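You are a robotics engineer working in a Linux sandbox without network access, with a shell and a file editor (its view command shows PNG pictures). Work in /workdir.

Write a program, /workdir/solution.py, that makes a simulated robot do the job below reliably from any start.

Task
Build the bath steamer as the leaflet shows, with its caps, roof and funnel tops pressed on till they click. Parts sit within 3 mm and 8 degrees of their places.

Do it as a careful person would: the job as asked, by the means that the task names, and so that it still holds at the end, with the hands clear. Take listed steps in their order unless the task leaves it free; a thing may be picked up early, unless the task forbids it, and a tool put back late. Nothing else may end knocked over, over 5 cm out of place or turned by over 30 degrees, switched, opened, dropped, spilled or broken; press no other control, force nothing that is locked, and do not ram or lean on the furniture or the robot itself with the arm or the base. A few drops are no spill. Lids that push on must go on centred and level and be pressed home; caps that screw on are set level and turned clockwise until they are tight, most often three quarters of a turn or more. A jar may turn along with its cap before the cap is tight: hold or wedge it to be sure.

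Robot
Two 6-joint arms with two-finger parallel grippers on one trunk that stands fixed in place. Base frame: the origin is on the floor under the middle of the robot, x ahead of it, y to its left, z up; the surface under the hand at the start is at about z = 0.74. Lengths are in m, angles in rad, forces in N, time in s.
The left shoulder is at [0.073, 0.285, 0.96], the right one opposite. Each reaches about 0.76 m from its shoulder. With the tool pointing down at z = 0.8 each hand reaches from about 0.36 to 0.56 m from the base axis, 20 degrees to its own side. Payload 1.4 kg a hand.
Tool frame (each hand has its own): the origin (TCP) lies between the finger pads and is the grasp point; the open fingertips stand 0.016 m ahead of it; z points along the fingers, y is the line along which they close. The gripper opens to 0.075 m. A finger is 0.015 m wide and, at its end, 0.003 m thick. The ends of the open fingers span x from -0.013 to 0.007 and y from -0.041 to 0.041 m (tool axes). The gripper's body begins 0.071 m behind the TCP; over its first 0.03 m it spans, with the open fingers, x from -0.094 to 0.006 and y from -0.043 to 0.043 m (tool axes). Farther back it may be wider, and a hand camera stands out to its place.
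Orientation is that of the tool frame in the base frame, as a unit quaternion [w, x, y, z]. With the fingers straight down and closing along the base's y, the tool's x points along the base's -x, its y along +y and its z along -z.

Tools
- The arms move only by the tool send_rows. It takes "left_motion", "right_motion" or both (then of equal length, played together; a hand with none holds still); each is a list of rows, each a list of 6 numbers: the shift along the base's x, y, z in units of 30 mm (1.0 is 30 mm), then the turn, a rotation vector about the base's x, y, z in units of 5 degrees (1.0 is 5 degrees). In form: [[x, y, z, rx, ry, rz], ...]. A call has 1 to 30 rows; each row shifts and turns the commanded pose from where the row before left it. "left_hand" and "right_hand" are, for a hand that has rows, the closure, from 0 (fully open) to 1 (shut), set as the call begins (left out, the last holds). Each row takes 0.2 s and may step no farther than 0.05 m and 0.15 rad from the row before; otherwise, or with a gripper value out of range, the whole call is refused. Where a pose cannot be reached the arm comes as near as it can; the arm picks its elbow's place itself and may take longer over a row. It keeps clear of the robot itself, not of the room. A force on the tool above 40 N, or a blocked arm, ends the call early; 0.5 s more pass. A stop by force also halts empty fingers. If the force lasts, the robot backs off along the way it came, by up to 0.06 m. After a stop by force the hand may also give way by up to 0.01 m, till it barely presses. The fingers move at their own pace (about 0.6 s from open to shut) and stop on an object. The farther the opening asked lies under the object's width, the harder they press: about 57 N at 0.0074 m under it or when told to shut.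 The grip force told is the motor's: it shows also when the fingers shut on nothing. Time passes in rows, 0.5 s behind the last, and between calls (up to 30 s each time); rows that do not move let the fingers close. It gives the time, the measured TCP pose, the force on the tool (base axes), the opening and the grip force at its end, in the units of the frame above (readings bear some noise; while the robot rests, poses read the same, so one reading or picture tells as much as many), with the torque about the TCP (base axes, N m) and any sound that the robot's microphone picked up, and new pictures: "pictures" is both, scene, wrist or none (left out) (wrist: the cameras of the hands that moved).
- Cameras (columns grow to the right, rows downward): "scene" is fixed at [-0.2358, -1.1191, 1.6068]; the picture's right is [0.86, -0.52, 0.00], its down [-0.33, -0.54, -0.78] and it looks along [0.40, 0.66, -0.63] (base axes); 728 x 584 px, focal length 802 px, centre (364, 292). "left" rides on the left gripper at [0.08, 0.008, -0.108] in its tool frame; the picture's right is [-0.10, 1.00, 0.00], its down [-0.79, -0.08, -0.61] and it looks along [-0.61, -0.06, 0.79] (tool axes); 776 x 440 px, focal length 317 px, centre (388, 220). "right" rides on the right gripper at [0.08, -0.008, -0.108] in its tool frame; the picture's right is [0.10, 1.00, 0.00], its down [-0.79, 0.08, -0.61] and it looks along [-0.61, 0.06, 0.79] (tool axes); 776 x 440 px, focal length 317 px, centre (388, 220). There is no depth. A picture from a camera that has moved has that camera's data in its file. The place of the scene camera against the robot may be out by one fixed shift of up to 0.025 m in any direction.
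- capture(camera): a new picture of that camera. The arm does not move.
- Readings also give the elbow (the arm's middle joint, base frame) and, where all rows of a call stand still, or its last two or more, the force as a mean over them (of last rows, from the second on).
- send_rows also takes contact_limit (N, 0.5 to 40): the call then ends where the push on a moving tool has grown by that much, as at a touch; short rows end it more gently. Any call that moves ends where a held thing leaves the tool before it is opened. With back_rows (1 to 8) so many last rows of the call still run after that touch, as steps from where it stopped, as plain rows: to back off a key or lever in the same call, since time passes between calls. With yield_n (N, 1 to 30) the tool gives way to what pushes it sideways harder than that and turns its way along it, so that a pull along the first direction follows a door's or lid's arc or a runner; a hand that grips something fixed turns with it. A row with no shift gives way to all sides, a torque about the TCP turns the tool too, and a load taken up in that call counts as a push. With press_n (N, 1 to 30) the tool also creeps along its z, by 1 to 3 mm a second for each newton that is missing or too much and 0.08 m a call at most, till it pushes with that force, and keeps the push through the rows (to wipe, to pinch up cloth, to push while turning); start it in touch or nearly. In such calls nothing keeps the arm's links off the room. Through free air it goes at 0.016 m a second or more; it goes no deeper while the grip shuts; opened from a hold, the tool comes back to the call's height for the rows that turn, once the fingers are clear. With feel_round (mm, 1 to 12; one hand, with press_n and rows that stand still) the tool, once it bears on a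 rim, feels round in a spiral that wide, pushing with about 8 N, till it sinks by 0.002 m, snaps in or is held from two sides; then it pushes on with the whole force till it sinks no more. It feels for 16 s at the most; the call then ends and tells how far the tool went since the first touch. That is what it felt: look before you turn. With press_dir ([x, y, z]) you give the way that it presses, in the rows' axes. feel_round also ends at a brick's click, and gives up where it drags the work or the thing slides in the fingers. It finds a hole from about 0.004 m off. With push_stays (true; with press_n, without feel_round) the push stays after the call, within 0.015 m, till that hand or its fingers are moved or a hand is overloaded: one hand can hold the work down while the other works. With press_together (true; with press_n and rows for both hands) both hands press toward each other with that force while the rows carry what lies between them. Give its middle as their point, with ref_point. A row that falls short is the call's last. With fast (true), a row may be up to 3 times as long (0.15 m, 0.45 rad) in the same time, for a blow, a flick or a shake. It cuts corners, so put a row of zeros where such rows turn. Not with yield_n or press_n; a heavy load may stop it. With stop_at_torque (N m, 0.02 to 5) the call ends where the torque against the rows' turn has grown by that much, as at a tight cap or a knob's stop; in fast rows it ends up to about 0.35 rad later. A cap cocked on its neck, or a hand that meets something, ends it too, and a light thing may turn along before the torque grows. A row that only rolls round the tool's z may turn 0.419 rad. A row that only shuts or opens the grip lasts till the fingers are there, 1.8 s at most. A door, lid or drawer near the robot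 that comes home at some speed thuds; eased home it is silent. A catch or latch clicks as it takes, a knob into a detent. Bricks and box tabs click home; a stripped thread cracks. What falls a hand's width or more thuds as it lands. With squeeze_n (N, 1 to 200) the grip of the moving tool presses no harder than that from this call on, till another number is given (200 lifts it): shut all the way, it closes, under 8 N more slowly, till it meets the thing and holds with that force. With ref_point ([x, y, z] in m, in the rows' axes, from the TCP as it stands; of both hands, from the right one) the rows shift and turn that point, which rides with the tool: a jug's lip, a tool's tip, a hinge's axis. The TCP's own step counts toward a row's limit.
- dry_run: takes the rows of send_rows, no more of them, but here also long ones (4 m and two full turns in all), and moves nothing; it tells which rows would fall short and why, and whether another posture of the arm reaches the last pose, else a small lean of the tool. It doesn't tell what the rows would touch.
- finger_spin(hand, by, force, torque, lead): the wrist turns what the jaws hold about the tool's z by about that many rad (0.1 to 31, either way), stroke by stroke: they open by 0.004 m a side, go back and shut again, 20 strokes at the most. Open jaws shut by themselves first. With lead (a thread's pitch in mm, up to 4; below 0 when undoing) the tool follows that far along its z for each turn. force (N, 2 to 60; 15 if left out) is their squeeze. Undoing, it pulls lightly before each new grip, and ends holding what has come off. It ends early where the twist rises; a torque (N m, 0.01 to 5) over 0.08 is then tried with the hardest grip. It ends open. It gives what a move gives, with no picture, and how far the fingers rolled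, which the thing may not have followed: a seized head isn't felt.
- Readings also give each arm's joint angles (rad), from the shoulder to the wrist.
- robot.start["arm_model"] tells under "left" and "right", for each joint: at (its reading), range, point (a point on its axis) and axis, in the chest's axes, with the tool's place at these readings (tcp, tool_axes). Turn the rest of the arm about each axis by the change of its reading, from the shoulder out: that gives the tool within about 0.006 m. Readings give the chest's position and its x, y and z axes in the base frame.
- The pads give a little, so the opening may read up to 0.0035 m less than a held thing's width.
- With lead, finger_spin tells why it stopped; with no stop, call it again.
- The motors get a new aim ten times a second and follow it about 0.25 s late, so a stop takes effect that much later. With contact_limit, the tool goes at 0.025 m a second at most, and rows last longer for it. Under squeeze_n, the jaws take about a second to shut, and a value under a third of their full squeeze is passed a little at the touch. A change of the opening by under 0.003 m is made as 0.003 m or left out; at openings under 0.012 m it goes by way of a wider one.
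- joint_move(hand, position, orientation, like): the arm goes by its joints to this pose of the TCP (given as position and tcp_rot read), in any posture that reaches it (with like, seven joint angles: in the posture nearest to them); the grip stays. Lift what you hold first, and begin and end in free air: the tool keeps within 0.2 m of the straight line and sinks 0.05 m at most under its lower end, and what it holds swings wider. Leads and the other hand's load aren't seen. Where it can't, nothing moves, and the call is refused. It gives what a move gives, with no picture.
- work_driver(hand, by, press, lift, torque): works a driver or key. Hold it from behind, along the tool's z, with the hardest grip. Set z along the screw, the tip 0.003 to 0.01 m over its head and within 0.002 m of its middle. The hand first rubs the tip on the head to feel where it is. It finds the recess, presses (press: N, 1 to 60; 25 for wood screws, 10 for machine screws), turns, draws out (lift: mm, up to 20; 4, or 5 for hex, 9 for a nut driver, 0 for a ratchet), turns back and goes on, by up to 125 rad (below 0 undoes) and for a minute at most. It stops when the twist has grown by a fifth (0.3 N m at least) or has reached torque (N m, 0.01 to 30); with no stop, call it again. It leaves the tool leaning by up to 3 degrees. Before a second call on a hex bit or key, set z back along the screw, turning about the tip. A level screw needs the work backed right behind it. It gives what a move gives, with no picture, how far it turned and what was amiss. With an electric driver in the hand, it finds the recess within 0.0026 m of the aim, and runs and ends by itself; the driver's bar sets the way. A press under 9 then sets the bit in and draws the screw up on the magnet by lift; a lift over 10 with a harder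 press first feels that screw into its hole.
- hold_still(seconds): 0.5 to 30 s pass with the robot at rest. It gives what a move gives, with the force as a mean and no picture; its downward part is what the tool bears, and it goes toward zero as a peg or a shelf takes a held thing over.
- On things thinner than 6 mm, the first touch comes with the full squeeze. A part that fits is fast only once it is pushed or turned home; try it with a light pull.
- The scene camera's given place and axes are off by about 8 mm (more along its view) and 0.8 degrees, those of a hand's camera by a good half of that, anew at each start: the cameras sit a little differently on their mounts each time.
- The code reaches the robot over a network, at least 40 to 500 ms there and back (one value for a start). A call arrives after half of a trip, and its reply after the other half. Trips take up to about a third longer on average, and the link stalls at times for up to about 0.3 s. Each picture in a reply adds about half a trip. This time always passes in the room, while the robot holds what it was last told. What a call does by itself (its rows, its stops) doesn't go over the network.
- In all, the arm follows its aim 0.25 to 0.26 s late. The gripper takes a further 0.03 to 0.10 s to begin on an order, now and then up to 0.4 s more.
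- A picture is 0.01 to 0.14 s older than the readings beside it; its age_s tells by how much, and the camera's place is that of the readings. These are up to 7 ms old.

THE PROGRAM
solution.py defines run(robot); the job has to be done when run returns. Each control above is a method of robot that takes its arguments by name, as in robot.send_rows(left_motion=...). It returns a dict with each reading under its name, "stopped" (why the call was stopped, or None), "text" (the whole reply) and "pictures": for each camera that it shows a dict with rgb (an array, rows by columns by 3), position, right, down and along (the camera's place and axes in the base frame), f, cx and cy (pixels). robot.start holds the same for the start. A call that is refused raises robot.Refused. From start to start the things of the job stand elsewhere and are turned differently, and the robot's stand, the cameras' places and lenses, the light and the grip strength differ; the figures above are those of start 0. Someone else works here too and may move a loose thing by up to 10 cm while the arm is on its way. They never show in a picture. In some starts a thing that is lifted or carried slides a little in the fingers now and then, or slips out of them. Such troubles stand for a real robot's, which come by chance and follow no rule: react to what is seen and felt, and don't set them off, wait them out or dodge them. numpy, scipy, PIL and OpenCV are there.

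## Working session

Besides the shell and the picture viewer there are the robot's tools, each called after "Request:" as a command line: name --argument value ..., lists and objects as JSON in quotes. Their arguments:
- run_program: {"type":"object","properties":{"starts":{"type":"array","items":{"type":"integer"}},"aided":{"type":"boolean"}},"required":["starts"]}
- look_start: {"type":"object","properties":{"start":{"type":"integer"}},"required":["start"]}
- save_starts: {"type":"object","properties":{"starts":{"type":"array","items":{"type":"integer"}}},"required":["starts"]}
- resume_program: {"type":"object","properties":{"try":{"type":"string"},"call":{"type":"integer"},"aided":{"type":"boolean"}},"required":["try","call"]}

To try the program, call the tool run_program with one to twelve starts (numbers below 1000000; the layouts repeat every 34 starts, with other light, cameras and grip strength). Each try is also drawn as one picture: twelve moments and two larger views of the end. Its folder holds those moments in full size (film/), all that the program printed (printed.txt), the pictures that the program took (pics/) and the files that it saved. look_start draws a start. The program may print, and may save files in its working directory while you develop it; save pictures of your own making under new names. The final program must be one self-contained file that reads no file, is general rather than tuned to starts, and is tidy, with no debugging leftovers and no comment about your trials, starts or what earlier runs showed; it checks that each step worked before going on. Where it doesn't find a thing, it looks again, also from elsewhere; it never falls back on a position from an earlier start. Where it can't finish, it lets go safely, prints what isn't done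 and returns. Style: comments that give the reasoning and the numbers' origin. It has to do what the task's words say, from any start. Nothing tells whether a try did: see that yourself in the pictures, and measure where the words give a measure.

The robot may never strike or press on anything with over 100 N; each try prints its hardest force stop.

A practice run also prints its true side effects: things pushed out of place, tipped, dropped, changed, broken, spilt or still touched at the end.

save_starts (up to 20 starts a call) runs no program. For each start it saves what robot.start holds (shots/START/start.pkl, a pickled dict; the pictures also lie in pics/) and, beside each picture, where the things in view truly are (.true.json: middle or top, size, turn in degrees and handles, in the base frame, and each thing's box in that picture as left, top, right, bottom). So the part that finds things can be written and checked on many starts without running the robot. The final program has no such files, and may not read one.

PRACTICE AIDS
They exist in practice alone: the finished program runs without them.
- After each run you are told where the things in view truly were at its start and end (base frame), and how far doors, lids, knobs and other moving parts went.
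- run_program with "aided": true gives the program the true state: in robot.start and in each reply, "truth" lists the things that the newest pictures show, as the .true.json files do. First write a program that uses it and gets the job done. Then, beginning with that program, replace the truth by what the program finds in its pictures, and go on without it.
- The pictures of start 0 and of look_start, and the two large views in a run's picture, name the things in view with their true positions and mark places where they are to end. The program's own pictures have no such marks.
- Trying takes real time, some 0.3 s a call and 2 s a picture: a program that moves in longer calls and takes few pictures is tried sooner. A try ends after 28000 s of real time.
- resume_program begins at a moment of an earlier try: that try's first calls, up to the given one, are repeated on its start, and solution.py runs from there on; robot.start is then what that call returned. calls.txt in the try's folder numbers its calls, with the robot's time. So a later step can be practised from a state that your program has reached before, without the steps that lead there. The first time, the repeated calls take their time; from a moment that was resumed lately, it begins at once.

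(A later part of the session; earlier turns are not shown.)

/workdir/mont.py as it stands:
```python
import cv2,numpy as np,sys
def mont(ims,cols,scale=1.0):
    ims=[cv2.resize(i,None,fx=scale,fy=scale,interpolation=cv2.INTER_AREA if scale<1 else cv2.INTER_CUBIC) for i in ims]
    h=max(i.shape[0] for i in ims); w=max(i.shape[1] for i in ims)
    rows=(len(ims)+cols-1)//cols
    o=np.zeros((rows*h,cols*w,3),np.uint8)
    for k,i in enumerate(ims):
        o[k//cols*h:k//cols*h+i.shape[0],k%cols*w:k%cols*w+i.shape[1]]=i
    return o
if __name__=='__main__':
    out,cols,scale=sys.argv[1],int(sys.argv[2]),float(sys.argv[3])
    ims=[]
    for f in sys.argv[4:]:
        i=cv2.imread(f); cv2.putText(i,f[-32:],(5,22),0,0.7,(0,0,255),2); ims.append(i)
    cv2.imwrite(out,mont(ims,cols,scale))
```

```bash
cd /workdir && cat src/e_plan.py
```

```text
# ---------------------------------------------------------------- the leaflet's steps

# parent: what the part sits on; at: where, in mm; entry: how far above that it
# is just clear of its pin or socket; click: whether it is a push fit.
Seat = collections.namedtuple("Seat", "kind parent at entry click", defaults=(False,))
MIDSHIPS, UPPER_DECK, RING = sum(PINS) / 2, MAIN_DECK + 30 + 9, 16


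def on_pin(kind, x, z, click=False):
    return Seat(kind, "hull", (x, 0, z), PIN_TOP - z, click)


STEPS = [
    Seat("wheel", "hull", (POST_X, 0, 40), 15.7),
    *(Seat("cap", "hull", (POST_X, y, POST_TOP - 6), 6, True) for y in (POST_Y, -POST_Y)),
    on_pin("saloon", MIDSHIPS, MAIN_DECK),
    on_pin("deck", MIDSHIPS, MAIN_DECK + 30),
    *(on_pin(colour + " ring", x, UPPER_DECK + level * RING)
      for level, colours in enumerate((("red", "blue"), ("white", "white"), ("blue", "red")))
      for colour, x in zip(colours, PINS)),
    *(on_pin("funnel top", x, UPPER_DECK + 3 * RING, True) for x in PINS),
    Seat("wheelhouse", "deck", (FORE_STUD[0], 0, 8.6), FORE_STUD[2] - 8.6),
    Seat("roof", "wheelhouse", (0, 0, 27.7), 6.6, True),
    Seat("mast", "hull", (*SOCKETS[0], MAIN_DECK), SOCKET_TOP - MAIN_DECK),
    Seat("lifebuoy", "deck", (AFT_STUD[0], 0, 8.6), AFT_STUD[2] - 8.6),
    Seat("sailor", "hull", (*SOCKETS[1], MAIN_DECK), SOCKET_TOP - MAIN_DECK),
    Seat("captain", "hull", (*SOCKETS[2], MAIN_DECK), SOCKET_TOP - MAIN_DECK)]


# ---------------------------------------------------------------- ways to hold things

Grip = collections.namedtuple("Grip", "frame width cost")       # frame: the tool's, in the part's
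HEEL = np.array([4.8, 0.0, 15.6]) * MM      # the fingertips' corner that is lowest when they tilt forward
TILTS = np.array([0, 8, 15, 22, 28, 34, 40, 45, 50, 54, 58, 63, -8, -16, -26, -36, -42]) * DEG
# Round parts: diameter, height of the fingertips over the foot, and how unwelcome
# that hold is. The tips stay 2 mm over the table and 3 mm over a socket's rim.
WAISTS = {"roof": [(41.8, 2, 0)], "wheelhouse": [(36, 8, 0), (36, 16, 0.5)], "lifebuoy": [(31.4, 1.5, 0)],
          "funnel top": [(28.8, 6, 0)], "cap": [(22.6, 2, 0), (22.6, 4.5, 1)],
          "mast": [(19.6, 13, 0), (19.6, 17, 0.5), (6.4, 35, 1)],
          **{kind: [(19.4, 12, 0), (19.4, 17, 0.5), (18.8, 33, 2)] for kind in ("sailor", "captain")},
          **{colour + " ring": [(24.6, 3, 0), (24.6, 8, 1)] for colour in ("red", "blue", "white")}}


def pinch(point, heading, tilt):
    """The tool with its lowest corner at a point's height and the upright line
    through that point well within the pads, whose tips are 11 mm wide."""
    tool = hand_pose(point, heading, tilt)
    back = 5.5 * MM * np.clip(1 - tilt / (60 * DEG), 0, 1) * np.array([np.cos(heading), np.sin(heading), 0])
    return shifted(tool, UP * 11 * MM * max(-np.sin(tilt), 0) - back - tool[:3, :3] @ HEEL)


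def turns(count, axis=UP):
    return np.array([pose(rotation=rot(np.multiply(axis, 2 * np.pi * k / count))) for k in range(count)])


@functools.lru_cache(None)
def grips(kind):
    if kind == "wheel":     # by its side discs with the tips 2 mm clear of the hub, or else across the paddles
        return [Grip(hand_pose((-0.7 * MM, 0, 22 * MM), 0, 0), 44.2 * MM, 0)] + [
            Grip(pinch((0, -8 * MM * np.sin(tilt), -14 * MM), np.pi / 2, tilt), 51.6 * MM, 1.5) for tilt in TILTS]
    if kind in ("saloon", "deck"):      # the saloon high up, or the pins would meet the palm
        width, height = (52, 17) if kind == "saloon" else (57.8, 2)
        return [Grip(pinch(np.array([x, 0, height]) * MM, heading, tilt), width * MM, (x / 45) ** 2)
                for x in (0, -25, 25, -50, 50, -70, 70) for tilt in TILTS
                for heading in ((0,) if kind == "saloon" else (0, np.pi))]
    every = [Grip(pinch(UP * height * MM, heading, tilt), width * MM, cost) for width, height, cost in WAISTS[kind]
             for tilt in TILTS for heading in np.arange(0, 360 if kind == "mast" else 1, 15) * DEG]
    return [grip for grip in every if all(
        distance(hand_bodies(side, grip.width + 2 * MM, grip.frame), cloud(kind)) > 0 for side in SIDES)]


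@functools.lru_cache(None)
def likenesses(kind):
    """The turns that leave a part looking the same."""
    if kind == "wheel":
        return (turns(2)[:, None] @ turns(60, (0, 1, 0))).reshape(-1, 4, 4)
    return turns(36 if kind in ROUND else 2 if kind == "saloon" else 1)


@functools.lru_cache(None)
def cloud(kind):
    """Points 3 to 4 mm apart on a part's edges and upper faces."""
    solids = [solid for solid in SHAPES[kind] if not solid.hollow]
    points = [np.linspace(*ends, 2 + int(norm(ends[1] - ends[0]) / (4 * MM)))
              for solid in solids for ends in solid.corners[solid.edges]]
    for solid in solids:
        low, high = solid.corners.min(0), solid.corners.max(0)
        top = box(*(np.arange(low[i], high[i], 4 * MM) for i in (0, 1)), [high[2]])
        points.append(top[(top @ solid.planes[:, :3].T + solid.planes[:, 3]).max(1) < 1e-5])
    points = np.concatenate(points)
    return points[np.unique((points / (2 * MM)).round(), axis=0, return_index=True)[1]]


def distance(bodies, points, far=0.03):
    """How near the bodies come to the points; below 0 if they overlap."""
    for solids, frame in bodies:
        local = apply(inv(frame), points)
        for solid in solids:
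            near = local[np.einsum("ij,ij->i", *2 * [local - solid.centre]) < (solid.radius + max(far, 0)) ** 2]
            far = (near @ solid.planes[:, :3].T + solid.planes[:, 3]).max(1).min(initial=far)
    return far


# ---------------------------------------------------------------- planning

def polar(side, swing, radius, twist=0.0, tilt=0.0, z=0.97):
    """A tool pose by its bearing and distance from the shoulder; angles in degrees."""
    x, y = shoulder(side)[:2] + radius * np.array([np.cos(swing * DEG), np.sin(swing * DEG)])
    return hand_pose((x, y, z), (swing + twist) * DEG, tilt * DEG)


# An idle arm waits drawn in; the left one can't swing out, as a wall is there.
PARKED = {"left": polar("left", 0, 0.15), "right": polar("right", -60, 0.19)}
Plan = collections.namedtuple("Plan", "cost side grip pick place")
NO_PLAN = Plan(np.inf, *[None] * 4)
WIDE, LOOSE = 14 * MM, 5 * MM       # how much wider than a part the fingers take it, and let it go
HOVER = 45 * MM                     # how far the hand comes straight down and goes straight up


def cell_of(points):
    return tuple(((points[..., :2] - CORNER) / CELL).round().astype(int).clip(0, np.subtract(GRID, 1)).T)


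class Room:
    """What a hand has to keep clear of. Things in 'gone' are left out, and the
    steamer is taken as moved by 'towed'."""

    def __init__(self, world, gone=(), towed=np.eye(4)):
        self.world, steamer = world, world.steamer()
        clouds = {thing: apply(thing.frame, cloud(thing.kind)) for thing in world.known()}
        self.points = np.concatenate([np.zeros((0, 3))] + [apply(towed, points) if thing in steamer else points
                                                           for thing, points in clouds.items() if thing not in gone])
        table = cv2.morphologyEx(np.uint8(world.bare.reshape(GRID)), cv2.MORPH_OPEN, np.ones((3, 3)))
        for points in clouds.values():
            table[cell_of(points)] = 1
        table = cv2.morphologyEx(table, cv2.MORPH_CLOSE, np.ones((13, 13)))
        # Where no table was seen, there is the wall on the left and, ahead, the
        # leaflet, which leans back by 23 degrees and is 0.28 m high.
        x, y = CELLS[:, :2].T.reshape(2, *GRID)
        beyond = (table == 0) & (x > 0.53)
        self.heights = TABLE_Z + np.minimum(CELL * np.cumsum(beyond, 0) / np.tan(23 * DEG), 0.29) * beyond
        self.heights[y > y[table > 0].max(initial=0.42)] = 2.0
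        table[cell_of(self.points)] = 0
        self.free = CELL * cv2.distanceTransform(table, cv2.DIST_L2, 5)     # to the nearest thing or edge

    def clearance(self, side, tool, opening, load=()):
        """How far the hand and its load are from other things; -1 if they meet the room or the robot."""
        read, places, axes = chain(side, self.world.joints(side, tool))
        # The fifth joint's motor juts out ahead of the wrist.
        motor = apply(tool @ inv(read), places[4] + 0.07 * SIDES[side] * axes[4]) + box(*[(-0.03, 0.03)] * 3)
        bodies = hand_bodies(side, min(opening, 0.075), tool)
        corners = np.concatenate([apply(frame, s.corners) for solids, frame in bodies for s in solids] + [motor])
        floor = self.heights[cell_of(corners)] + np.where(norm(corners - tool[:3, 3], axis=1) > 0.05, 2 * MM, -3 * MM)
        # The robot keeps the hands out of a box round its shelf, going by its readings.
        x, y, z = apply(read @ inv(tool), corners).T
        idle = PARKED["left" if side == "right" else "right"] @ pose((-0.03, 0, 0))
        by_idle = (abs(apply(inv(idle), corners)[:, :2]) < (0.14, 0.08)).all(1) & (z > idle[2, 3] - 0.04)
        if ((corners[:, 2] < floor) | by_idle | ((x < 0.168) & (abs(y) < 0.47) & (z < 0.862))).any():
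            return -1.0
        bodies += [(solids, tool @ place) for solids, place in load]
        return distance(bodies, self.points[(abs(self.points - tool[:3, 3]) < 0.2).all(1)])

    def strains(self, side, tools, rise):
        """The cost of each tool pose to the arm, there and that much higher; infinite out of reach."""
        higher = tools.copy()
        higher[..., 2, 3] += rise
        room = np.minimum(*(leeway(self.world.joints(side, t)) for t in (tools, higher)))
        tilt = np.arctan2(-tools[..., 2, 0], -tools[..., 2, 2]) / DEG
        # The more the hand tilts, the flatter its camera looks and the less it tells of depth.
        cost = 4 * (0.35 - room).clip(0) + ((tilt - 5) / 30) ** 2
        return np.where((room > 0.03) & (abs(tools[..., 2, 1]) < 0.12) & (abs(tilt) < 66), cost, np.inf)

    def spare(self, kind, frame):
        """How much bare table there would be round a part."""
        return self.free[cell_of(apply(frame, cloud(kind)[::1 + len(cloud(kind)) // 300]))].min()

    def spots(self, kind, rest):
        """Poses in which a part can be set down with room round it."""
        level = kind in ROUND and abs(rest[2, 2]) > 0.9
        places = box(np.arange(0.26, 0.62, 0.05), np.arange(-0.65, 0.36, 0.05), [0])[:, :2]
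        places = sorted(places, key=lambda p: -min(self.free[cell_of(p)], 0.1) + 0.05 * abs(p[0] - 0.4))
        frames = [upright(*place, yaw) @ rest for place in places
                  for yaw in np.arange(0, 1 if level else 180 if kind in ("saloon", "wheel") else 360, 30) * DEG]
        return [frame for frame in frames if self.spare(kind, frame) > 0.025]


class Stances:
    """The tool poses that hold a part in one pose, by arm, grip and likeness.
    Nearness to other things is slow to find, so it is added to a pose's cost
    only when that pose is the cheapest so far."""

    def __init__(self, room, kind, frame, holds, extra=WIDE, rise=0.0):
        self.room, self.holds, self.extra, self.frame = room, holds, extra, frame
        self.tools = (frame @ likenesses(kind))[None] @ np.array([grip.frame for grip in holds])[:, None]
        self.costs = np.array([room.strains(side, self.tools, max(rise, HOVER)) for side in SIDES])
        self.costs += np.array([grip.cost for grip in holds])[:, None] / 2
        for side, tool in room.world.failed:
            again = (norm(self.tools[..., :3, 3] - tool[:3, 3], axis=-1) < 0.03) & (
                norm(self.tools[..., :3, :3] - tool[:3, :3], axis=(-2, -1)) < 0.4)
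            self.costs[list(SIDES).index(side)] += 3 * again
        self.least, self.checked = self.costs.min(2), set()

    def best(self, key):
        return self.tools[key[1], self.costs[key].argmin()]

    def sure(self, key):
        """Whether the cheapest pose for this arm and grip has its full cost; if not, it gets it."""
        index = (*key, self.costs[key].argmin())
        if index in self.checked:
            return True
        self.checked.add(index)
        clear = self.room.clearance(list(SIDES)[key[0]], self.best(key), self.holds[key[1]].width + self.extra)
        self.costs[index] += (max(8 * MM - clear, 0) / (4 * MM)) ** 2 if clear > 0.5 * MM else np.inf
        self.least[key] = self.costs[key].min()
        return False


def cheapest(first, middles, last=None):
    """The best way to carry a part from first to one of the middles, counting
    the way on from there to last. Without first, it only takes hold of the middle."""
    if not middles:
        return NO_PLAN
    least = np.array([middle.least for middle in middles])
    while True:
        legs = [least + end.least for end in (first, last) if end] or [least]
        totals = sum(leg.min((1, 2)) for leg in legs)
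        n = totals.argmin()
        if totals[n] == np.inf:
            return NO_PLAN
        keys = [np.unravel_index(leg[n].argmin(), leg.shape[1:]) for leg in legs]
        if (all(end.sure(key) for end, key in zip((first, last), keys) if end)
                and all(middles[n].sure(key) for key in keys)):
            side, grip = keys[0]
            return Plan(totals[n], list(SIDES)[side], middles[n].holds[grip],
                        (first or middles[n]).best(keys[0]), middles[n].best(keys[0]))
        least[n] = middles[n].least


def seat_pose(world, seat):
    return next(thing for thing in world.things if thing.kind == seat.parent).frame @ pose(np.array(seat.at) * MM)


def seat_stances(room, seat, holds=None, towed=np.eye(4)):
    return Stances(room, seat.kind, towed @ seat_pose(room.world, seat), holds or grips(seat.kind),
                   LOOSE, (seat.entry + 12) * MM)


def carrying(world, thing, seat):
    """The best next move with a loose part, and whether that puts it in its seat.
    Otherwise it is set down where either arm gets a better hold of it, or stood up."""
    room, kind, holds = Room(world, [thing]), thing.kind, grips(thing.kind)
    first, last = Stances(room, kind, thing.frame, holds), seat_stances(room, seat)
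    direct = cheapest(first, [last])
    if direct.cost < 3.5:
        return direct, True
    for rest in rests(kind):
        stops = [Stances(room, kind, frame, holds) for frame in room.spots(kind, rest)]
        relay = cheapest(first, stops, last)
        if relay.cost < np.inf or direct.cost < np.inf or thing.frame[2, 2] > 0.9 or not stops:
            break
        if rest[2, 2] > 0.9:       # a part on its head is first laid on its side
            last = min(stops, key=lambda stop: -room.spare(kind, stop.frame))
    return (direct, True) if direct.cost < relay.cost + 1.5 else (relay._replace(cost=relay.cost + 1.5), False)


def handles(world, thing):
    """Holds for sliding a thing over the table. The steamer is gripped by an empty
    socket or by its wheel; on a loose part the fingertips just press, 40 mm apart."""
    tilts, headings = TILTS[:11], np.arange(0, 360, 15) * DEG
    if thing is world.hull:
        taken = [other.seat.at[:2] for other in world.steamer() if other.seat]
        holds = [Grip(pinch(np.array([*socket, MAIN_DECK + 2]) * MM, heading, tilt), 27.4 * MM, 1)
                 for socket in SOCKETS if socket not in taken for heading in headings for tilt in tilts]
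        if STEPS[0].at[:2] in taken:
            wheel = grips("wheel")[0]
            holds += [wheel._replace(frame=pose(np.array(STEPS[0].at) * MM) @ turn @ wheel.frame)
                      for turn in likenesses("wheel")]
        return holds
    top = {"saloon": 29.4, "deck": 8.6}.get(thing.kind, cloud(thing.kind)[:, 2].max() / MM) + 4
    along = {"saloon": (0, -50, 50), "deck": (0, -25, 25)}.get(thing.kind, (0,))
    return [Grip(pinch(np.array([x, 0, top]) * MM, heading, tilt), (40 * MM if len(along) > 1 else 16 * MM) - WIDE, 0)
            for x in along for heading in headings for tilt in tilts]


def sliding(world, thing, afterwards):
    """The best way to slide a thing over free table. afterwards(move) gives the
    Stances whose cost the slide is to bring down, and a cost to add."""
    group = world.steamer() if thing is world.hull else [thing]
    room, holds, start = Room(world, group), handles(world, thing), thing.frame
    first = Stances(Room(world), "hull", start, holds)
    moves = []
    for x, y, turn in box(np.arange(-0.15, 0.04, 0.03), np.arange(-0.09, 0.1, 0.03), np.arange(-45, 46, 15) * DEG):
        step = np.array([x, y, 0, 0, 0, turn])
        if all(room.spare(thing.kind, nudged(start, step * share)) > 0 for share in np.linspace(1, 0.2, 8)):
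            stances, more = afterwards(nudged(start, step) @ inv(start))
            more += 8 * np.hypot(x, y) + abs(turn)
            moves.append((stances.least.min() + more, more, stances, nudged(start, step)))
    best = NO_PLAN
    for bound, more, stances, end in sorted(moves, key=lambda move: move[0]):
        if bound >= best.cost:
            break
        plan = cheapest(first, [Stances(room, "hull", end, holds)])
        cost = 0.3 * plan.cost + more + (cheapest(None, [stances]).cost if plan.cost < np.inf else 0)
        if cost < best.cost:
            best = plan._replace(cost=cost)
    return best


def towing(world, seats):
    """How to slide the steamer so that the first of these seats, and if possible the rest, is easy to reach."""
    room, later = Room(world), [seats[i] for i in {len(seats) // 2, len(seats) - 1}]

    def afterwards(move):
        rest = sum(min(seat_stances(room, seat, towed=move).least.min(), 6) for seat in later)
        return seat_stances(Room(world, towed=move), seats[0], towed=move), 0.3 * rest

    return sliding(world, world.hull, afterwards)


def fetching(world, thing):
    """How to drag a part that no grip reaches to where one does."""
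    room = Room(world, [thing])
    return sliding(world, thing, lambda move: (Stances(room, thing.kind, move @ thing.frame, grips(thing.kind)), 0))


def clearing(world, stances_in):
    """A loose part that is in the hand's way, and how to set it aside.
    stances_in(gone) gives the blocked Stances in a room without those things."""
    place = stances_in([]).frame[:3, 3]
    near = [thing for thing in world.known() if thing not in world.steamer() and norm(thing.frame[:3, 3] - place) < 0.22]
    for thing in sorted(near, key=lambda thing: norm(thing.frame[:3, 3] - place)):
        if cheapest(None, [stances_in([thing])]).cost < np.inf:
            room, holds = Room(world, [thing]), grips(thing.kind)
            plan = cheapest(Stances(room, thing.kind, thing.frame, holds),
                            [Stances(room, thing.kind, frame, holds) for frame in room.spots(thing.kind, rests(thing.kind)[0])
                             if norm(frame[:3, 3] - place) > 0.25])
            if plan.cost < np.inf:
                return thing, plan
    return None, NO_PLAN
```

```bash
cd /workdir && cat src/f_arm.py src/g_job.py src/y_dev.py build.py ed.py resume.py dev.py t4.py
```

```text
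# ---------------------------------------------------------------- moving

class Trouble(Exception):
    """A step didn't go as meant; the job looks again and has another go."""


class Arm:
    """One arm. Poses named 'tool' are true ones; 'read' and 'command' are as the motors have them."""

    def __init__(self, robot, world, side):
        self.robot, self.world, self.side = robot, world, side
        self.mount = MOUNTS[side]
        self.held = self.hold = None       # the thing in the fingers, and its pose in the tool's frame
        self.trim = np.zeros(3)            # added to commands to make up for friction and sag
        self.clicks = 0
        self.note(robot.start)
        self.command = self.read

    def note(self, reply):
        self.reply = reply
        turn = Rotation.from_quat(np.roll(reply[self.side + "_tcp_rot"], -1))
        self.read = pose(reply[self.side + "_position"], turn.as_matrix())
        self.opening = reply[self.side + "_grip_width"]
        self.force = np.array(reply[self.side + "_force"])
        self.picture = (reply.get("pictures") or {}).get(self.side)

    @property
    def tool(self):
        return self.world.tool(self.side, self.read)[0]

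    @property
    def load(self):
        return [(self.held.solids, self.hold)] if self.held else []

    def send(self, commands, opening=None, **options):
        """Play commanded poses, one a row; gives the reason if the robot stopped early."""
        if opening is not None:
            options[self.side + "_hand"] = float(np.clip(1 - opening / 0.0755, 0, 1))
        for first in range(0, len(commands), 30):
            batch = commands[first:first + 30]
            rows = np.array([gap(b, a) for a, b in zip([self.command] + batch, batch)])
            options[self.side + "_motion"] = (rows / np.repeat((30 * MM, 5 * DEG), 3)).tolist()
            self.note(self.robot.send_rows(**options))
            self.clicks += any(sound in str(self.reply.get("heard")) for sound in ("snap", "click"))
            # After a stop the robot takes the measured pose for the commanded one.
            self.command = self.read if self.reply["stopped"] else batch[-1]
            sent(self, batch, options)  #DEV
            if self.reply["stopped"]:
                return self.reply["stopped"]
        return None

    def play(self, way, pace=0.04, **options):
        """Follow a list of readings in rows of at most pace (m) and 0.13 rad."""
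        commands = [self.command]
        for read in way:
            step, start = gap(shifted(read, self.trim), commands[-1]), commands[-1]
            count = 1 + int(max(norm(step[:3]) / pace, norm(step[3:]) / 0.13))
            commands += [nudged(start, step * (i + 1) / count) for i in range(count)]
        stopped = self.send(commands[1:], **options)
        if stopped:
            raise Trouble(f"the {self.side} arm stopped: {stopped}")

    def move(self, tool, pace=0.02, **options):
        """Go straight to a pose."""
        self.play([self.world.reading(self.side, tool)], pace, **options)

    def steer(self, tool, gains=(0.6, 0.6, 0.0), pace=0.01):
        """Move, and trim the next command by a share of the miss, which it returns.
        What counts is the place of the held thing, if there is one."""
        self.move(tool, pace)
        point = self.hold[:3, 3] if self.held else HEEL
        miss = apply(self.tool, point) - apply(tool, point)
        self.trim = (self.trim - gains * miss).clip(-12 * MM, 12 * MM)
        return miss

    def settle(self, tool, within, tries=5):
        for _ in range(tries):
            if (abs(self.steer(tool, 0.6)) < within).all():
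                return True
        return False

    def fingers(self, opening, **options):
        self.send([self.command] * 2, opening, **options)

    def route(self, goal, opening):
        """Readings that lead to the goal: by the joints, and over all things if any are in the way."""
        world, side, room, start = self.world, self.side, Room(self.world), self.tool

        def between(a, b, straight=False):
            step = gap(b, a)
            count = 3 + int(max(norm(step[:3]) / 0.03, norm(step[3:]) / 0.11))
            if straight:
                return [nudged(a, step * share) for share in np.linspace(0, 1, count)]
            return [world.tool(side, chain(side, joints)[0])[0]
                    for joints in np.linspace(world.joints(side, a), world.joints(side, b), count)]

        def worth(way):
            """Clearance, up to 15 mm, summed along a way; a touch rules it out."""
            if leeway(world.joints(side, np.array(way[1:-1]))).min() < 0:
                return -100.0
            clear = np.array([room.clearance(side, tool, opening, self.load) for tool in way[1:-1]])
            return np.minimum(clear - 0.015, 0).sum() - (clear < 0).sum()

        def climb(tool):
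            if tool[2, 3] > level - 0.01:
                return [tool]
            out = (tool[:3, 3] - shoulder(side)) * (1, 1, 0)
            out /= norm(out)
            ways = [between(tool, nudged(tool, np.r_[UP * (level - tool[2, 3]) - out * back,
                                                     np.cross(out, UP) * lean * DEG]), True)
                    for lean in (0, 12, -12) for back in (0, 0.025, 0.05, -0.03)]
            return ways[0] if worth(ways[0]) > -0.02 else max(ways, key=worth)

        way = between(start, goal)
        if worth(way) < -0.005:
            hang = max([0.02] + [start[2, 3] - apply(start @ place, cloud(self.held.kind))[:, 2].min()
                                 for _, place in self.load])
            level = TABLE_Z + (PIN_TOP + 30) * MM + hang
            up, down = climb(start), climb(goal)
            way = up[:-1] + between(up[-1], down[-1]) + down[-2::-1]
            if worth(way) < -0.5: log("poor route", worth(way))  #DEV
        return [world.reading(side, tool) for tool in way[1:]]

    def travel(self, goal, opening=None, **options):
        way = self.route(goal, max(self.opening, opening or 0))
        self.trim[:] = 0
        self.play(way + way[-1:], 0.045, opening=opening, **options)

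    def view(self):
        picture = self.picture or self.robot.capture(camera=self.side)["pictures"][self.side]
        self.picture = None
        look = Look(self.world, self.side, picture, self.mount, self.opening)
        look.load = self.load
        return look

    def look(self):
        """Take a picture and measure the held thing and all that is in view."""
        look = self.view()
        if self.held:
            self.measure_hold(look)
        look.follow()
        shown(look)  #DEV
        return look

    def measure_hold(self, look):
        """The pads fix a thing across the fingers, but along them it can slide and swivel."""
        look.load = []
        body, fits = [(self.held.solids, inv(pose(HEEL)) @ self.hold)], []
        for slack, span, reaches in ((1, 0, (5, 3, 2)), (4, 24, (10, 6, 4, 3, 2))):
            prior = belief((1.5 * slack, 0.5, 0.7 * slack), (0.7, 2 * slack, 0.7), look.tool[:3, :3])
            fits.append(look.view.fit(body, look.tool @ pose(HEEL), look.others(), prior, span, reaches))
            if fits[-1].share > 0.7:
                break
        fit = max(fits, key=lambda f: f.share)
        note(look, self.held, fit, 1)  #DEV
        log("  hold", fit.share, gap(inv(look.tool) @ fit.frame, pose(HEEL)) * K6)  #DEV
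        if fit.share > 0.35:
            self.hold = inv(look.tool) @ fit.frame @ body[0][1]
            look.seen.add(self.held)
        look.load = self.load

    def find_mount(self, shots):
        """The camera sits some mm off its given place; the fingers' outline tells by how much."""
        frame, prior, span = np.eye(4), belief(4, 0.3), 30
        for picture, opening in shots:
            view = Look(self.world, self.side, picture, self.mount, opening).view
            view.frame = MOUNTS[self.side]
            fit = view.fit(hand_bodies(self.side, opening), frame, [], prior, span, (14, 10, 6, 4, 3, 2)[0 if span else 3:])
            frame, prior, span = fit.frame, prior + fit.info, 0
        self.mount = inv(frame) @ MOUNTS[self.side]


# ---------------------------------------------------------------- the job

# Views that between them cover the table: swing, radius, twist and tilt as for polar().
SURVEY = {"left": ((-45, 0.2), (-55, 0.33), (-25, 0.33), (3, 0.3, 20), (3, 0.4, 20, 5),
                   (2, 0.48, 10, 20), (-15, 0.5, 0, 22), (-38, 0.5, 0, 22)),
          "right": ((0, 0.17), (-55, 0.33), (-15, 0.33), (40, 0.28), (25, 0.36),
                    (25, 0.5, 0, 22), (0, 0.49, 0, 22), (-28, 0.5, 0, 22))}


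class Job:
    def __init__(self, robot):
        self.world = World()
        self.arms = {side: Arm(robot, self.world, side) for side in SIDES}
        self.busy = None

    def use(self, side):
        """Give an arm the table to itself."""
        if self.busy not in (None, side):
            self.arms[self.busy].travel(PARKED[self.busy])
        self.busy = side
        return self.arms[side]

    def survey(self):
        world, shots = self.world, []
        for side in ("right", "left"):
            arm = self.arms[side]
            first = (arm.picture, arm.opening)
            arm.travel(PARKED[side], 0.03, pictures="wrist")
            arm.find_mount([first, (arm.picture, arm.opening)])
            shots += [(arm, *first), (arm, arm.picture, arm.opening)]
        for side in ("right", "left"):
            arm = self.use(side)
            for place in SURVEY[side]:
                arm.travel(polar(side, *place), 0.075, pictures="wrist")
                shots.append((arm, arm.picture, arm.opening))
        # The first pass starts from readings that are degrees off; the second one doesn't.
        for least in (0.65, 0.5):
            world.start_over()
            for arm, picture, opening in shots:
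                look = Look(world, arm.side, picture, arm.mount, opening)
                look.follow()
                look.discover([thing for thing in world.things if thing.frame is None], False, least)
        log("missing", [thing for thing in world.things if thing.frame is None])  #DEV

    def parent(self, seat):
        return next(thing for thing in self.world.things if thing.kind == seat.parent)

    def goal(self, seat):
        return self.parent(seat).frame @ pose(np.array(seat.at) * MM)

    def pick(self, thing, plan):
        arm = self.use(plan.side)
        opening = min(plan.grip.width + WIDE, 0.0755)

        def aim():
            return alike(thing.kind, thing.frame, plan.pick @ inv(plan.grip.frame)) @ plan.grip.frame

        top = apply(thing.frame, cloud(thing.kind))[:, 2].max()
        rise = UP * min(top + 0.012 - apply(plan.pick, HEEL)[2], 0.045)
        arm.travel(shifted(aim(), rise), opening, pictures="wrist")
        if thing not in arm.look().seen:
            raise Trouble(f"the {thing.kind} isn't where it was")
        arm.steer(shifted(aim(), rise / 2), 0.6)
        arm.settle(aim(), 0.8 * MM, 4)
        log("  at", gap(arm.tool, aim()) * K6, arm.force)  #DEV
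        arm.fingers(0, squeeze_n=200)
        log("  width", arm.opening * 1e3, plan.grip.width * 1e3, gap(arm.tool, aim()) * K6, arm.force)  #DEV
        if abs(arm.opening - plan.grip.width) > 4 * MM:
            raise Trouble(f"the fingers missed the {thing.kind}")
        # Closing centres the part between the fingers and leaves the rest of the miss.
        miss = (inv(arm.tool) @ aim())[:3, 3] * (1, 0, 1)
        arm.held, arm.hold = thing, pose(miss) @ inv(aim()) @ thing.frame
        lifted = shifted(aim(), UP * 0.025)
        self.world.put(thing, None)
        arm.move(lifted, 0.01)

    def fit_in(self, arm, seat, plan):
        world, thing = self.world, arm.held

        def aim(height):
            part = alike(thing.kind, self.goal(seat), plan.place @ arm.hold)
            return shifted(part @ inv(arm.hold), UP * height * MM)

        arm.travel(aim(seat.entry + 14), pictures="wrist")
        arm.look()
        arm.steer(aim(seat.entry + 8), 0.7)
        arm.steer(aim(seat.entry + 5), 0.6)
        arm.look()
        clicks = arm.clicks
        heights = [seat.entry + h for h in (3, 1, -1, -3, -6)]
        heights += list(np.arange(heights[-1] - 10, 5, -15)) + [0, -3]
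        for height in heights:
            miss = arm.steer(aim(height), (0.5, 0.5, 0), 0.005)
            log("  h", float(height), miss * 1e3, arm.force)  #DEV
            if miss[2] > 5 * MM:
                break
        while seat.click and arm.clicks == clicks and arm.force[2] < 28 and height > -25:
            height -= 2
            miss = arm.steer(aim(height), (0.5, 0.5, 0), 0.005)
            log("  p", float(height), miss * 1e3, arm.force)  #DEV
        arm.move(aim(height + miss[2] / MM), 0.005)
        world.loosen(world.steamer(), belief((1, 1, 0.05), (0.05, 0.05, 0.5)))
        world.put(thing, aim(0) @ arm.hold, belief(2, 3))
        thing.seat, arm.held = seat, None
        here = arm.tool
        arm.fingers(plan.grip.width + LOOSE)
        arm.move(shifted(here, UP * (seat.entry + 25) * MM), 0.015, pictures="wrist")
        arm.look()
        log("  sits", gap(thing.frame, alike(thing.kind, self.goal(seat), thing.frame)) * K6)  #DEV

    def step(self, seat):
        options = [(Room(self.world, thing).plan(seat.kind, thing.frame, self.goal(seat), (seat.entry + 14) * MM), thing)
                   for thing in self.world.known() if thing.kind == seat.kind and not thing.seat]
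        plan, thing = min(options, key=lambda option: option[0].cost)
        log(seat.kind, plan.side, plan.cost, "call", CALLS[0])  #DEV
        self.pick(thing, plan)
        self.fit_in(self.arms[plan.side], seat, plan)


def alike(kind, frame, near):
    """The frame, turned in the ways that don't matter for this kind to be nearest to another."""
    def spun(start, axis):
        twist = Rotation.from_matrix((inv(start) @ near)[:3, :3]).as_quat()
        return start @ pose(rotation=rot(np.eye(3)[axis] * 2 * np.arctan2(twist[axis], twist[3])))

    if kind in ROUND:
        return spun(frame, 2)
    frames = [spun(f, 1) for f in frame @ turns(2)] if kind == "wheel" else frame @ likenesses(kind)
    return min(frames, key=lambda f: norm(gap(f, near)[3:]))


def run(robot):
    job = Job(robot)
    try:
        job.survey()
        for seat in STEPS[len(job.world.steamer()) - 1:]:
            checkpoint(job)  #DEV
            job.step(seat)
    finally:
        finish(job)  #DEV

import pickle, time
K6=np.r_[[1e3]*3,[57.3]*3]
np.set_printoptions(precision=1,suppress=True,linewidth=200)
CALLS=[0]; SENT=[]; LOGS=[]; NPIC=[0]; QUIET=[False]
def log(*a):
    s=' '.join(('%.2f'%x if isinstance(x,float) else str(x)) for x in a)
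    if QUIET[0]:
        with open('log.txt','a') as f: f.write(s+'\n')
    else: print(s)
def note(look,thing,fit,x):
    if hasattr(look.view,'last'): look.__dict__.setdefault('notes',[]).append((thing.kind,fit,x,look.view.last))
def sent(arm,batch,options):
    r=arm.reply
    SENT.append(dict(side=arm.side,cmd=batch[-1],read=arm.read,F=arm.force,T=r[arm.side+'_torque'],w=arm.opening,text=r['text'],n=CALLS[0],opt={k:v for k,v in options.items() if 'motion' not in k}))
    extra={k:v for k,v in r.items() if not k.startswith(('left','right','chest')) and k not in('text','pictures','clock','truth') and v}
    if extra: log('  !',CALLS[0],extra)
def drawlook(look,s=2):
    im=cv2.resize(look.view.rgb[:,:,::-1].clip(0,255).astype('u1'),None,fx=s,fy=s,interpolation=cv2.INTER_CUBIC)
    for kind,fit,x,last in getattr(look,'notes',[]):
        if x<0 and fit.share<.4: continue
        for a,b,su,m in zip(*last[:4]):
            cv2.circle(im,tuple(((a+.5)*s).astype(int).tolist()),1,(0,255,0) if su>.2 and abs(m)<1 else (0,0,255) if su>.2 else (255,0,255),-1)
    im=im[::-1,::-1].copy()
    for kind,fit,x,last in getattr(look,'notes',[]):
        if x>0 or fit.share>.4: cv2.putText(im,'%s %.2f'%(kind,fit.share),tuple(((look.view.size-last[0].max(0))*s).astype(int).tolist()),0,.5,(255,255,255),1)
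    return im
def shown(look):
    cv2.imwrite('l%04d.jpg'%CALLS[0],drawlook(look))
    bad=['%s:%.2f'%(a,f.share) for a,f,x,_ in getattr(look,'notes',[]) if x>0 and f.share<.55]
    if bad: log('  look',CALLS[0],*bad)
class Counted:
    def __init__(s,r): s.r=r; s.start=r.start; s.Refused=r.Refused
    def __getattr__(s,k):
        def f(**a):
            out=getattr(s.r,k)(**a); CALLS[0]+=1; return out
        return f
def state(job):
    w=job.world
    return dict(errors=w.errors,spread=w.spread,bare=w.bare,looked=w.looked,things=[(t.frame,None if t.seat is None else STEPS.index(t.seat),t.last) for t in w.things],arms={s:(a.mount,a.command,a.trim) for s,a in job.arms.items()},busy=job.busy,calls=CALLS[0])
def checkpoint(job): pickle.dump(state(job),open('c%04d.pkl'%CALLS[0],'wb'))
def restore(w,c,job=None):
    w.errors,w.spread,w.bare,w.looked=c['errors'],c['spread'],c['bare'],c['looked']
    for t,(f,s,l) in zip(w.things,c['things']): t.frame,t.seat,t.last=f,None if s is None else STEPS[s],l
    if job:
        for s,a in job.arms.items(): a.mount,a.command,a.trim=c['arms'][s]; a.picture=None
        job.busy=c['busy']; CALLS[0]=c['calls']
def finish(job): pickle.dump(SENT,open('sent.pkl','wb'))
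RESUME=None
_run=run
def run(robot):
    QUIET[0]=True; t=time.time()
    if RESUME:
        import base64,zlib
        Job.survey=lambda job:restore(job.world,pickle.loads(zlib.decompress(base64.b64decode(RESUME))),job)
    try: _run(Counted(robot))
    finally: log('real',time.time()-t,'cpu',time.process_time(),'calls',CALLS[0])
import glob,sys,re
# usage: build.py [final | extra.py]
arg=sys.argv[1] if len(sys.argv)>1 else None
s=''.join(open(f).read() for f in sorted(glob.glob('/workdir/src/[a-x]_*.py')))
if arg=='final': s=''.join(l for l in s.splitlines(True) if '#DEV' not in l)
else:
    s+=open('/workdir/src/y_dev.py').read()
    if arg: s+=open(arg).read()
compile(s,'solution.py','exec')
open('/workdir/solution.py','w').write(s); print(len(s.splitlines()),'lines')
def sub(f,*pairs):
    f='/workdir/src/'+[x for x in __import__('os').listdir('/workdir/src') if x.startswith(f+'_')][0]
    s=open(f).read()
    for a,b in zip(pairs[::2],pairs[1::2]):
        if isinstance(a,tuple):
            assert s.count(a[0])==1,(s.count(a[0]),a)
            i=s.index(a[0]); j=s.index(a[1],i+1) if a[1] else len(s); s=s[:i]+b+s[j:]
        else:
            assert s.count(a)==1,(s.count(a),a); s=s.replace(a,b)
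    open(f,'w').write(s)
import sys,zlib,base64,os,pickle,numpy as np
os.system('python3 /workdir/build.py '+' '.join(sys.argv[2:]))
s=open('/workdir/solution.py').read()
open('/workdir/solution.py','w').write(s.replace('RESUME=None','RESUME=%r'%base64.b64encode(zlib.compress(open(sys.argv[1],'rb').read()))))
import glob,pickle,time,json,sys,os
for f in sorted(glob.glob('/workdir/src/[a-y]_*.py')): exec(compile(open(f).read(),f,'exec'))
from mont import mont
np.set_printoptions(precision=3,suppress=True,linewidth=200)
K6=np.r_[[1e3]*3,[57.3]*3]
NAMES={'steamer hull':'hull','paddle wheel':'wheel','saloon':'saloon','upper deck':'deck','wheelhouse':'wheelhouse','lifebuoy':'lifebuoy','red funnel ring':'red ring','blue funnel ring':'blue ring','white funnel ring':'white ring','toy captain':'captain','toy sailor':'sailor','mast':'mast','bearing cap':'cap','wheelhouse roof':'roof','funnel top':'funnel top'}
def truepose(t):
    n=NAMES[t['name']]; T=upright(*t['centre'][:2],t['yaw']*DEG)@rests(n)[0]
    if n=='mast': T=T@pose((.010,0,0))
    if n=='deck': T=T@pose((-.0021,0,0))
    return n,T
def drawlook(look,s=2):
    im=cv2.resize(look.view.rgb[:,:,::-1].clip(0,255).astype('u1'),None,fx=s,fy=s,interpolation=cv2.INTER_CUBIC)
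    for kind,fit,x,last in getattr(look,'notes',[]):
        if x<0 and fit.share<.4: continue
        for a,b,su,m in zip(*last[:4]):
            cv2.circle(im,tuple(((a+.5)*s).astype(int).tolist()),1,(0,255,0) if su>.2 and abs(m)<1 else (0,0,255) if su>.2 else (255,0,255),-1)
        cv2.putText(im,'%s %.2f'%(kind,fit.share),tuple((last[0].min(0)*s).astype(int).tolist()),0,.5,(0,0,0),1)
    return im
from dev import *
def tiltof(T): return round(np.arctan2(-T[2,0],-T[2,2])/DEG)
def mk(s):
    W=World(); tr={}
    for f in glob.glob(f'shots/{s}/pics/*.true.json'):
        for t in json.load(open(f))['things']: tr[t['name'],tuple(t['centre'])]=t
    for t in tr.values():
        if t['name'] not in NAMES: continue
        n,T=truepose(t); th=next(x for x in W.things if x.kind==n and x.frame is None); W.put(th,T,resting(n,T))
    W.bare[:]=(CELLS[:,1]<max(.42,max(t.frame[1,3] for t in W.known())+.1))&(CELLS[:,0]>min(t.frame[0,3] for t in W.known())-.04)
    return W
if __name__=='__main__':
  for s in map(int,sys.argv[1:]):
    t0=time.time(); W=mk(s); out=[]
    f=lambda p:'%.1f%s%d/%d'%(p.cost,p.side[0],tiltof(p.pick),tiltof(p.place)) if p.cost<np.inf else 'X'
    for i,seat in enumerate(STEPS):
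        th=next(x for x in W.things if x.kind==seat.kind and not x.seat)
        for k in range(4):
            b=cheapest(None,[seat_stances(Room(W,[th]),seat)])
            if b.cost>5:
                p=towing(W,STEPS[i:]); out.append('TOW(%s %s) %s'%(seat.kind,f(b),f(p)))
                if p.cost<b.cost:
                    M=p.place@inv(p.pick); out[-1]+=str((gap(M@W.hull.frame,W.hull.frame)*K6)[[0,1,5]].round())
                    for t in W.steamer(): t.frame=M@t.frame
            if th.frame is None: break
            p,d=carrying(W,th,seat)
            if d:
                if p.cost>5: out.append(seat.kind+' '+f(p))
                break
            if p.cost<np.inf: out.append('relay %s %s'%(seat.kind,f(p))); th.frame=p.place@inv(p.grip.frame); continue
            o,p=clearing(W,lambda gone:Stances(Room(W,[th]+gone),th.kind,th.frame,grips(th.kind)))
            if o: out.append('CLEAR %s for %s %s'%(o,th,f(p))); o.frame=p.place@inv(p.grip.frame); continue
            p=fetching(W,th); out.append('FETCH %s %s'%(th,f(p)))
            if p.cost==np.inf: break
            M=p.place@inv(p.pick); out[-1]+=str((gap(M@th.frame,th.frame)*K6)[[0,1,5]].round()); th.frame=M@th.frame
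        W.put(th,seat_pose(W,seat),belief(1,1)); th.seat=seat
    print(s,'%.0fs'%(time.time()-t0),'; '.join(out),flush=True)
```

```bash
cd /workdir && ls runs | tail -30; ls v | head -80; ls shots/10/pics; python3 mont.py v/m.png 3 0.9 shots/{10,26,23,5,21,33}/pics/000_scene.png
```

```text
002_start1
004_start0
005_start0
006_start0
007_start0
007_start26
007_start29
008_start23
008_start3
009_start1
010_start1
011_start1
012_start1
a.png
b.png
c0.png
c1.png
c10.png
c11.png
c12.png
c13.png
c14.png
c15.png
c16.png
c17.png
c18.png
c19.png
c2.png
c20.png
c21.png
c22.png
c23.png
c24.png
c25.png
c26.png
c27.png
c28.png
c29.png
c3.png
c30.png
c4.png
c5.png
c6.png
c7.png
c8.png
c9.png
e.txt
o.txt
s0.png
s1.png
s10.png
s11.png
s12.png
s13.png
s14.png
s15.png
s16.png
s17.png
s18.png
s19.png
s2.png
s3.png
s4.png
s5.png
s6.png
s7.png
s8.png
s9.png
000_left.json
000_left.png
000_left.true.json
000_right.json
000_right.png
000_right.true.json
000_scene.json
000_scene.png
000_scene.true.json
```

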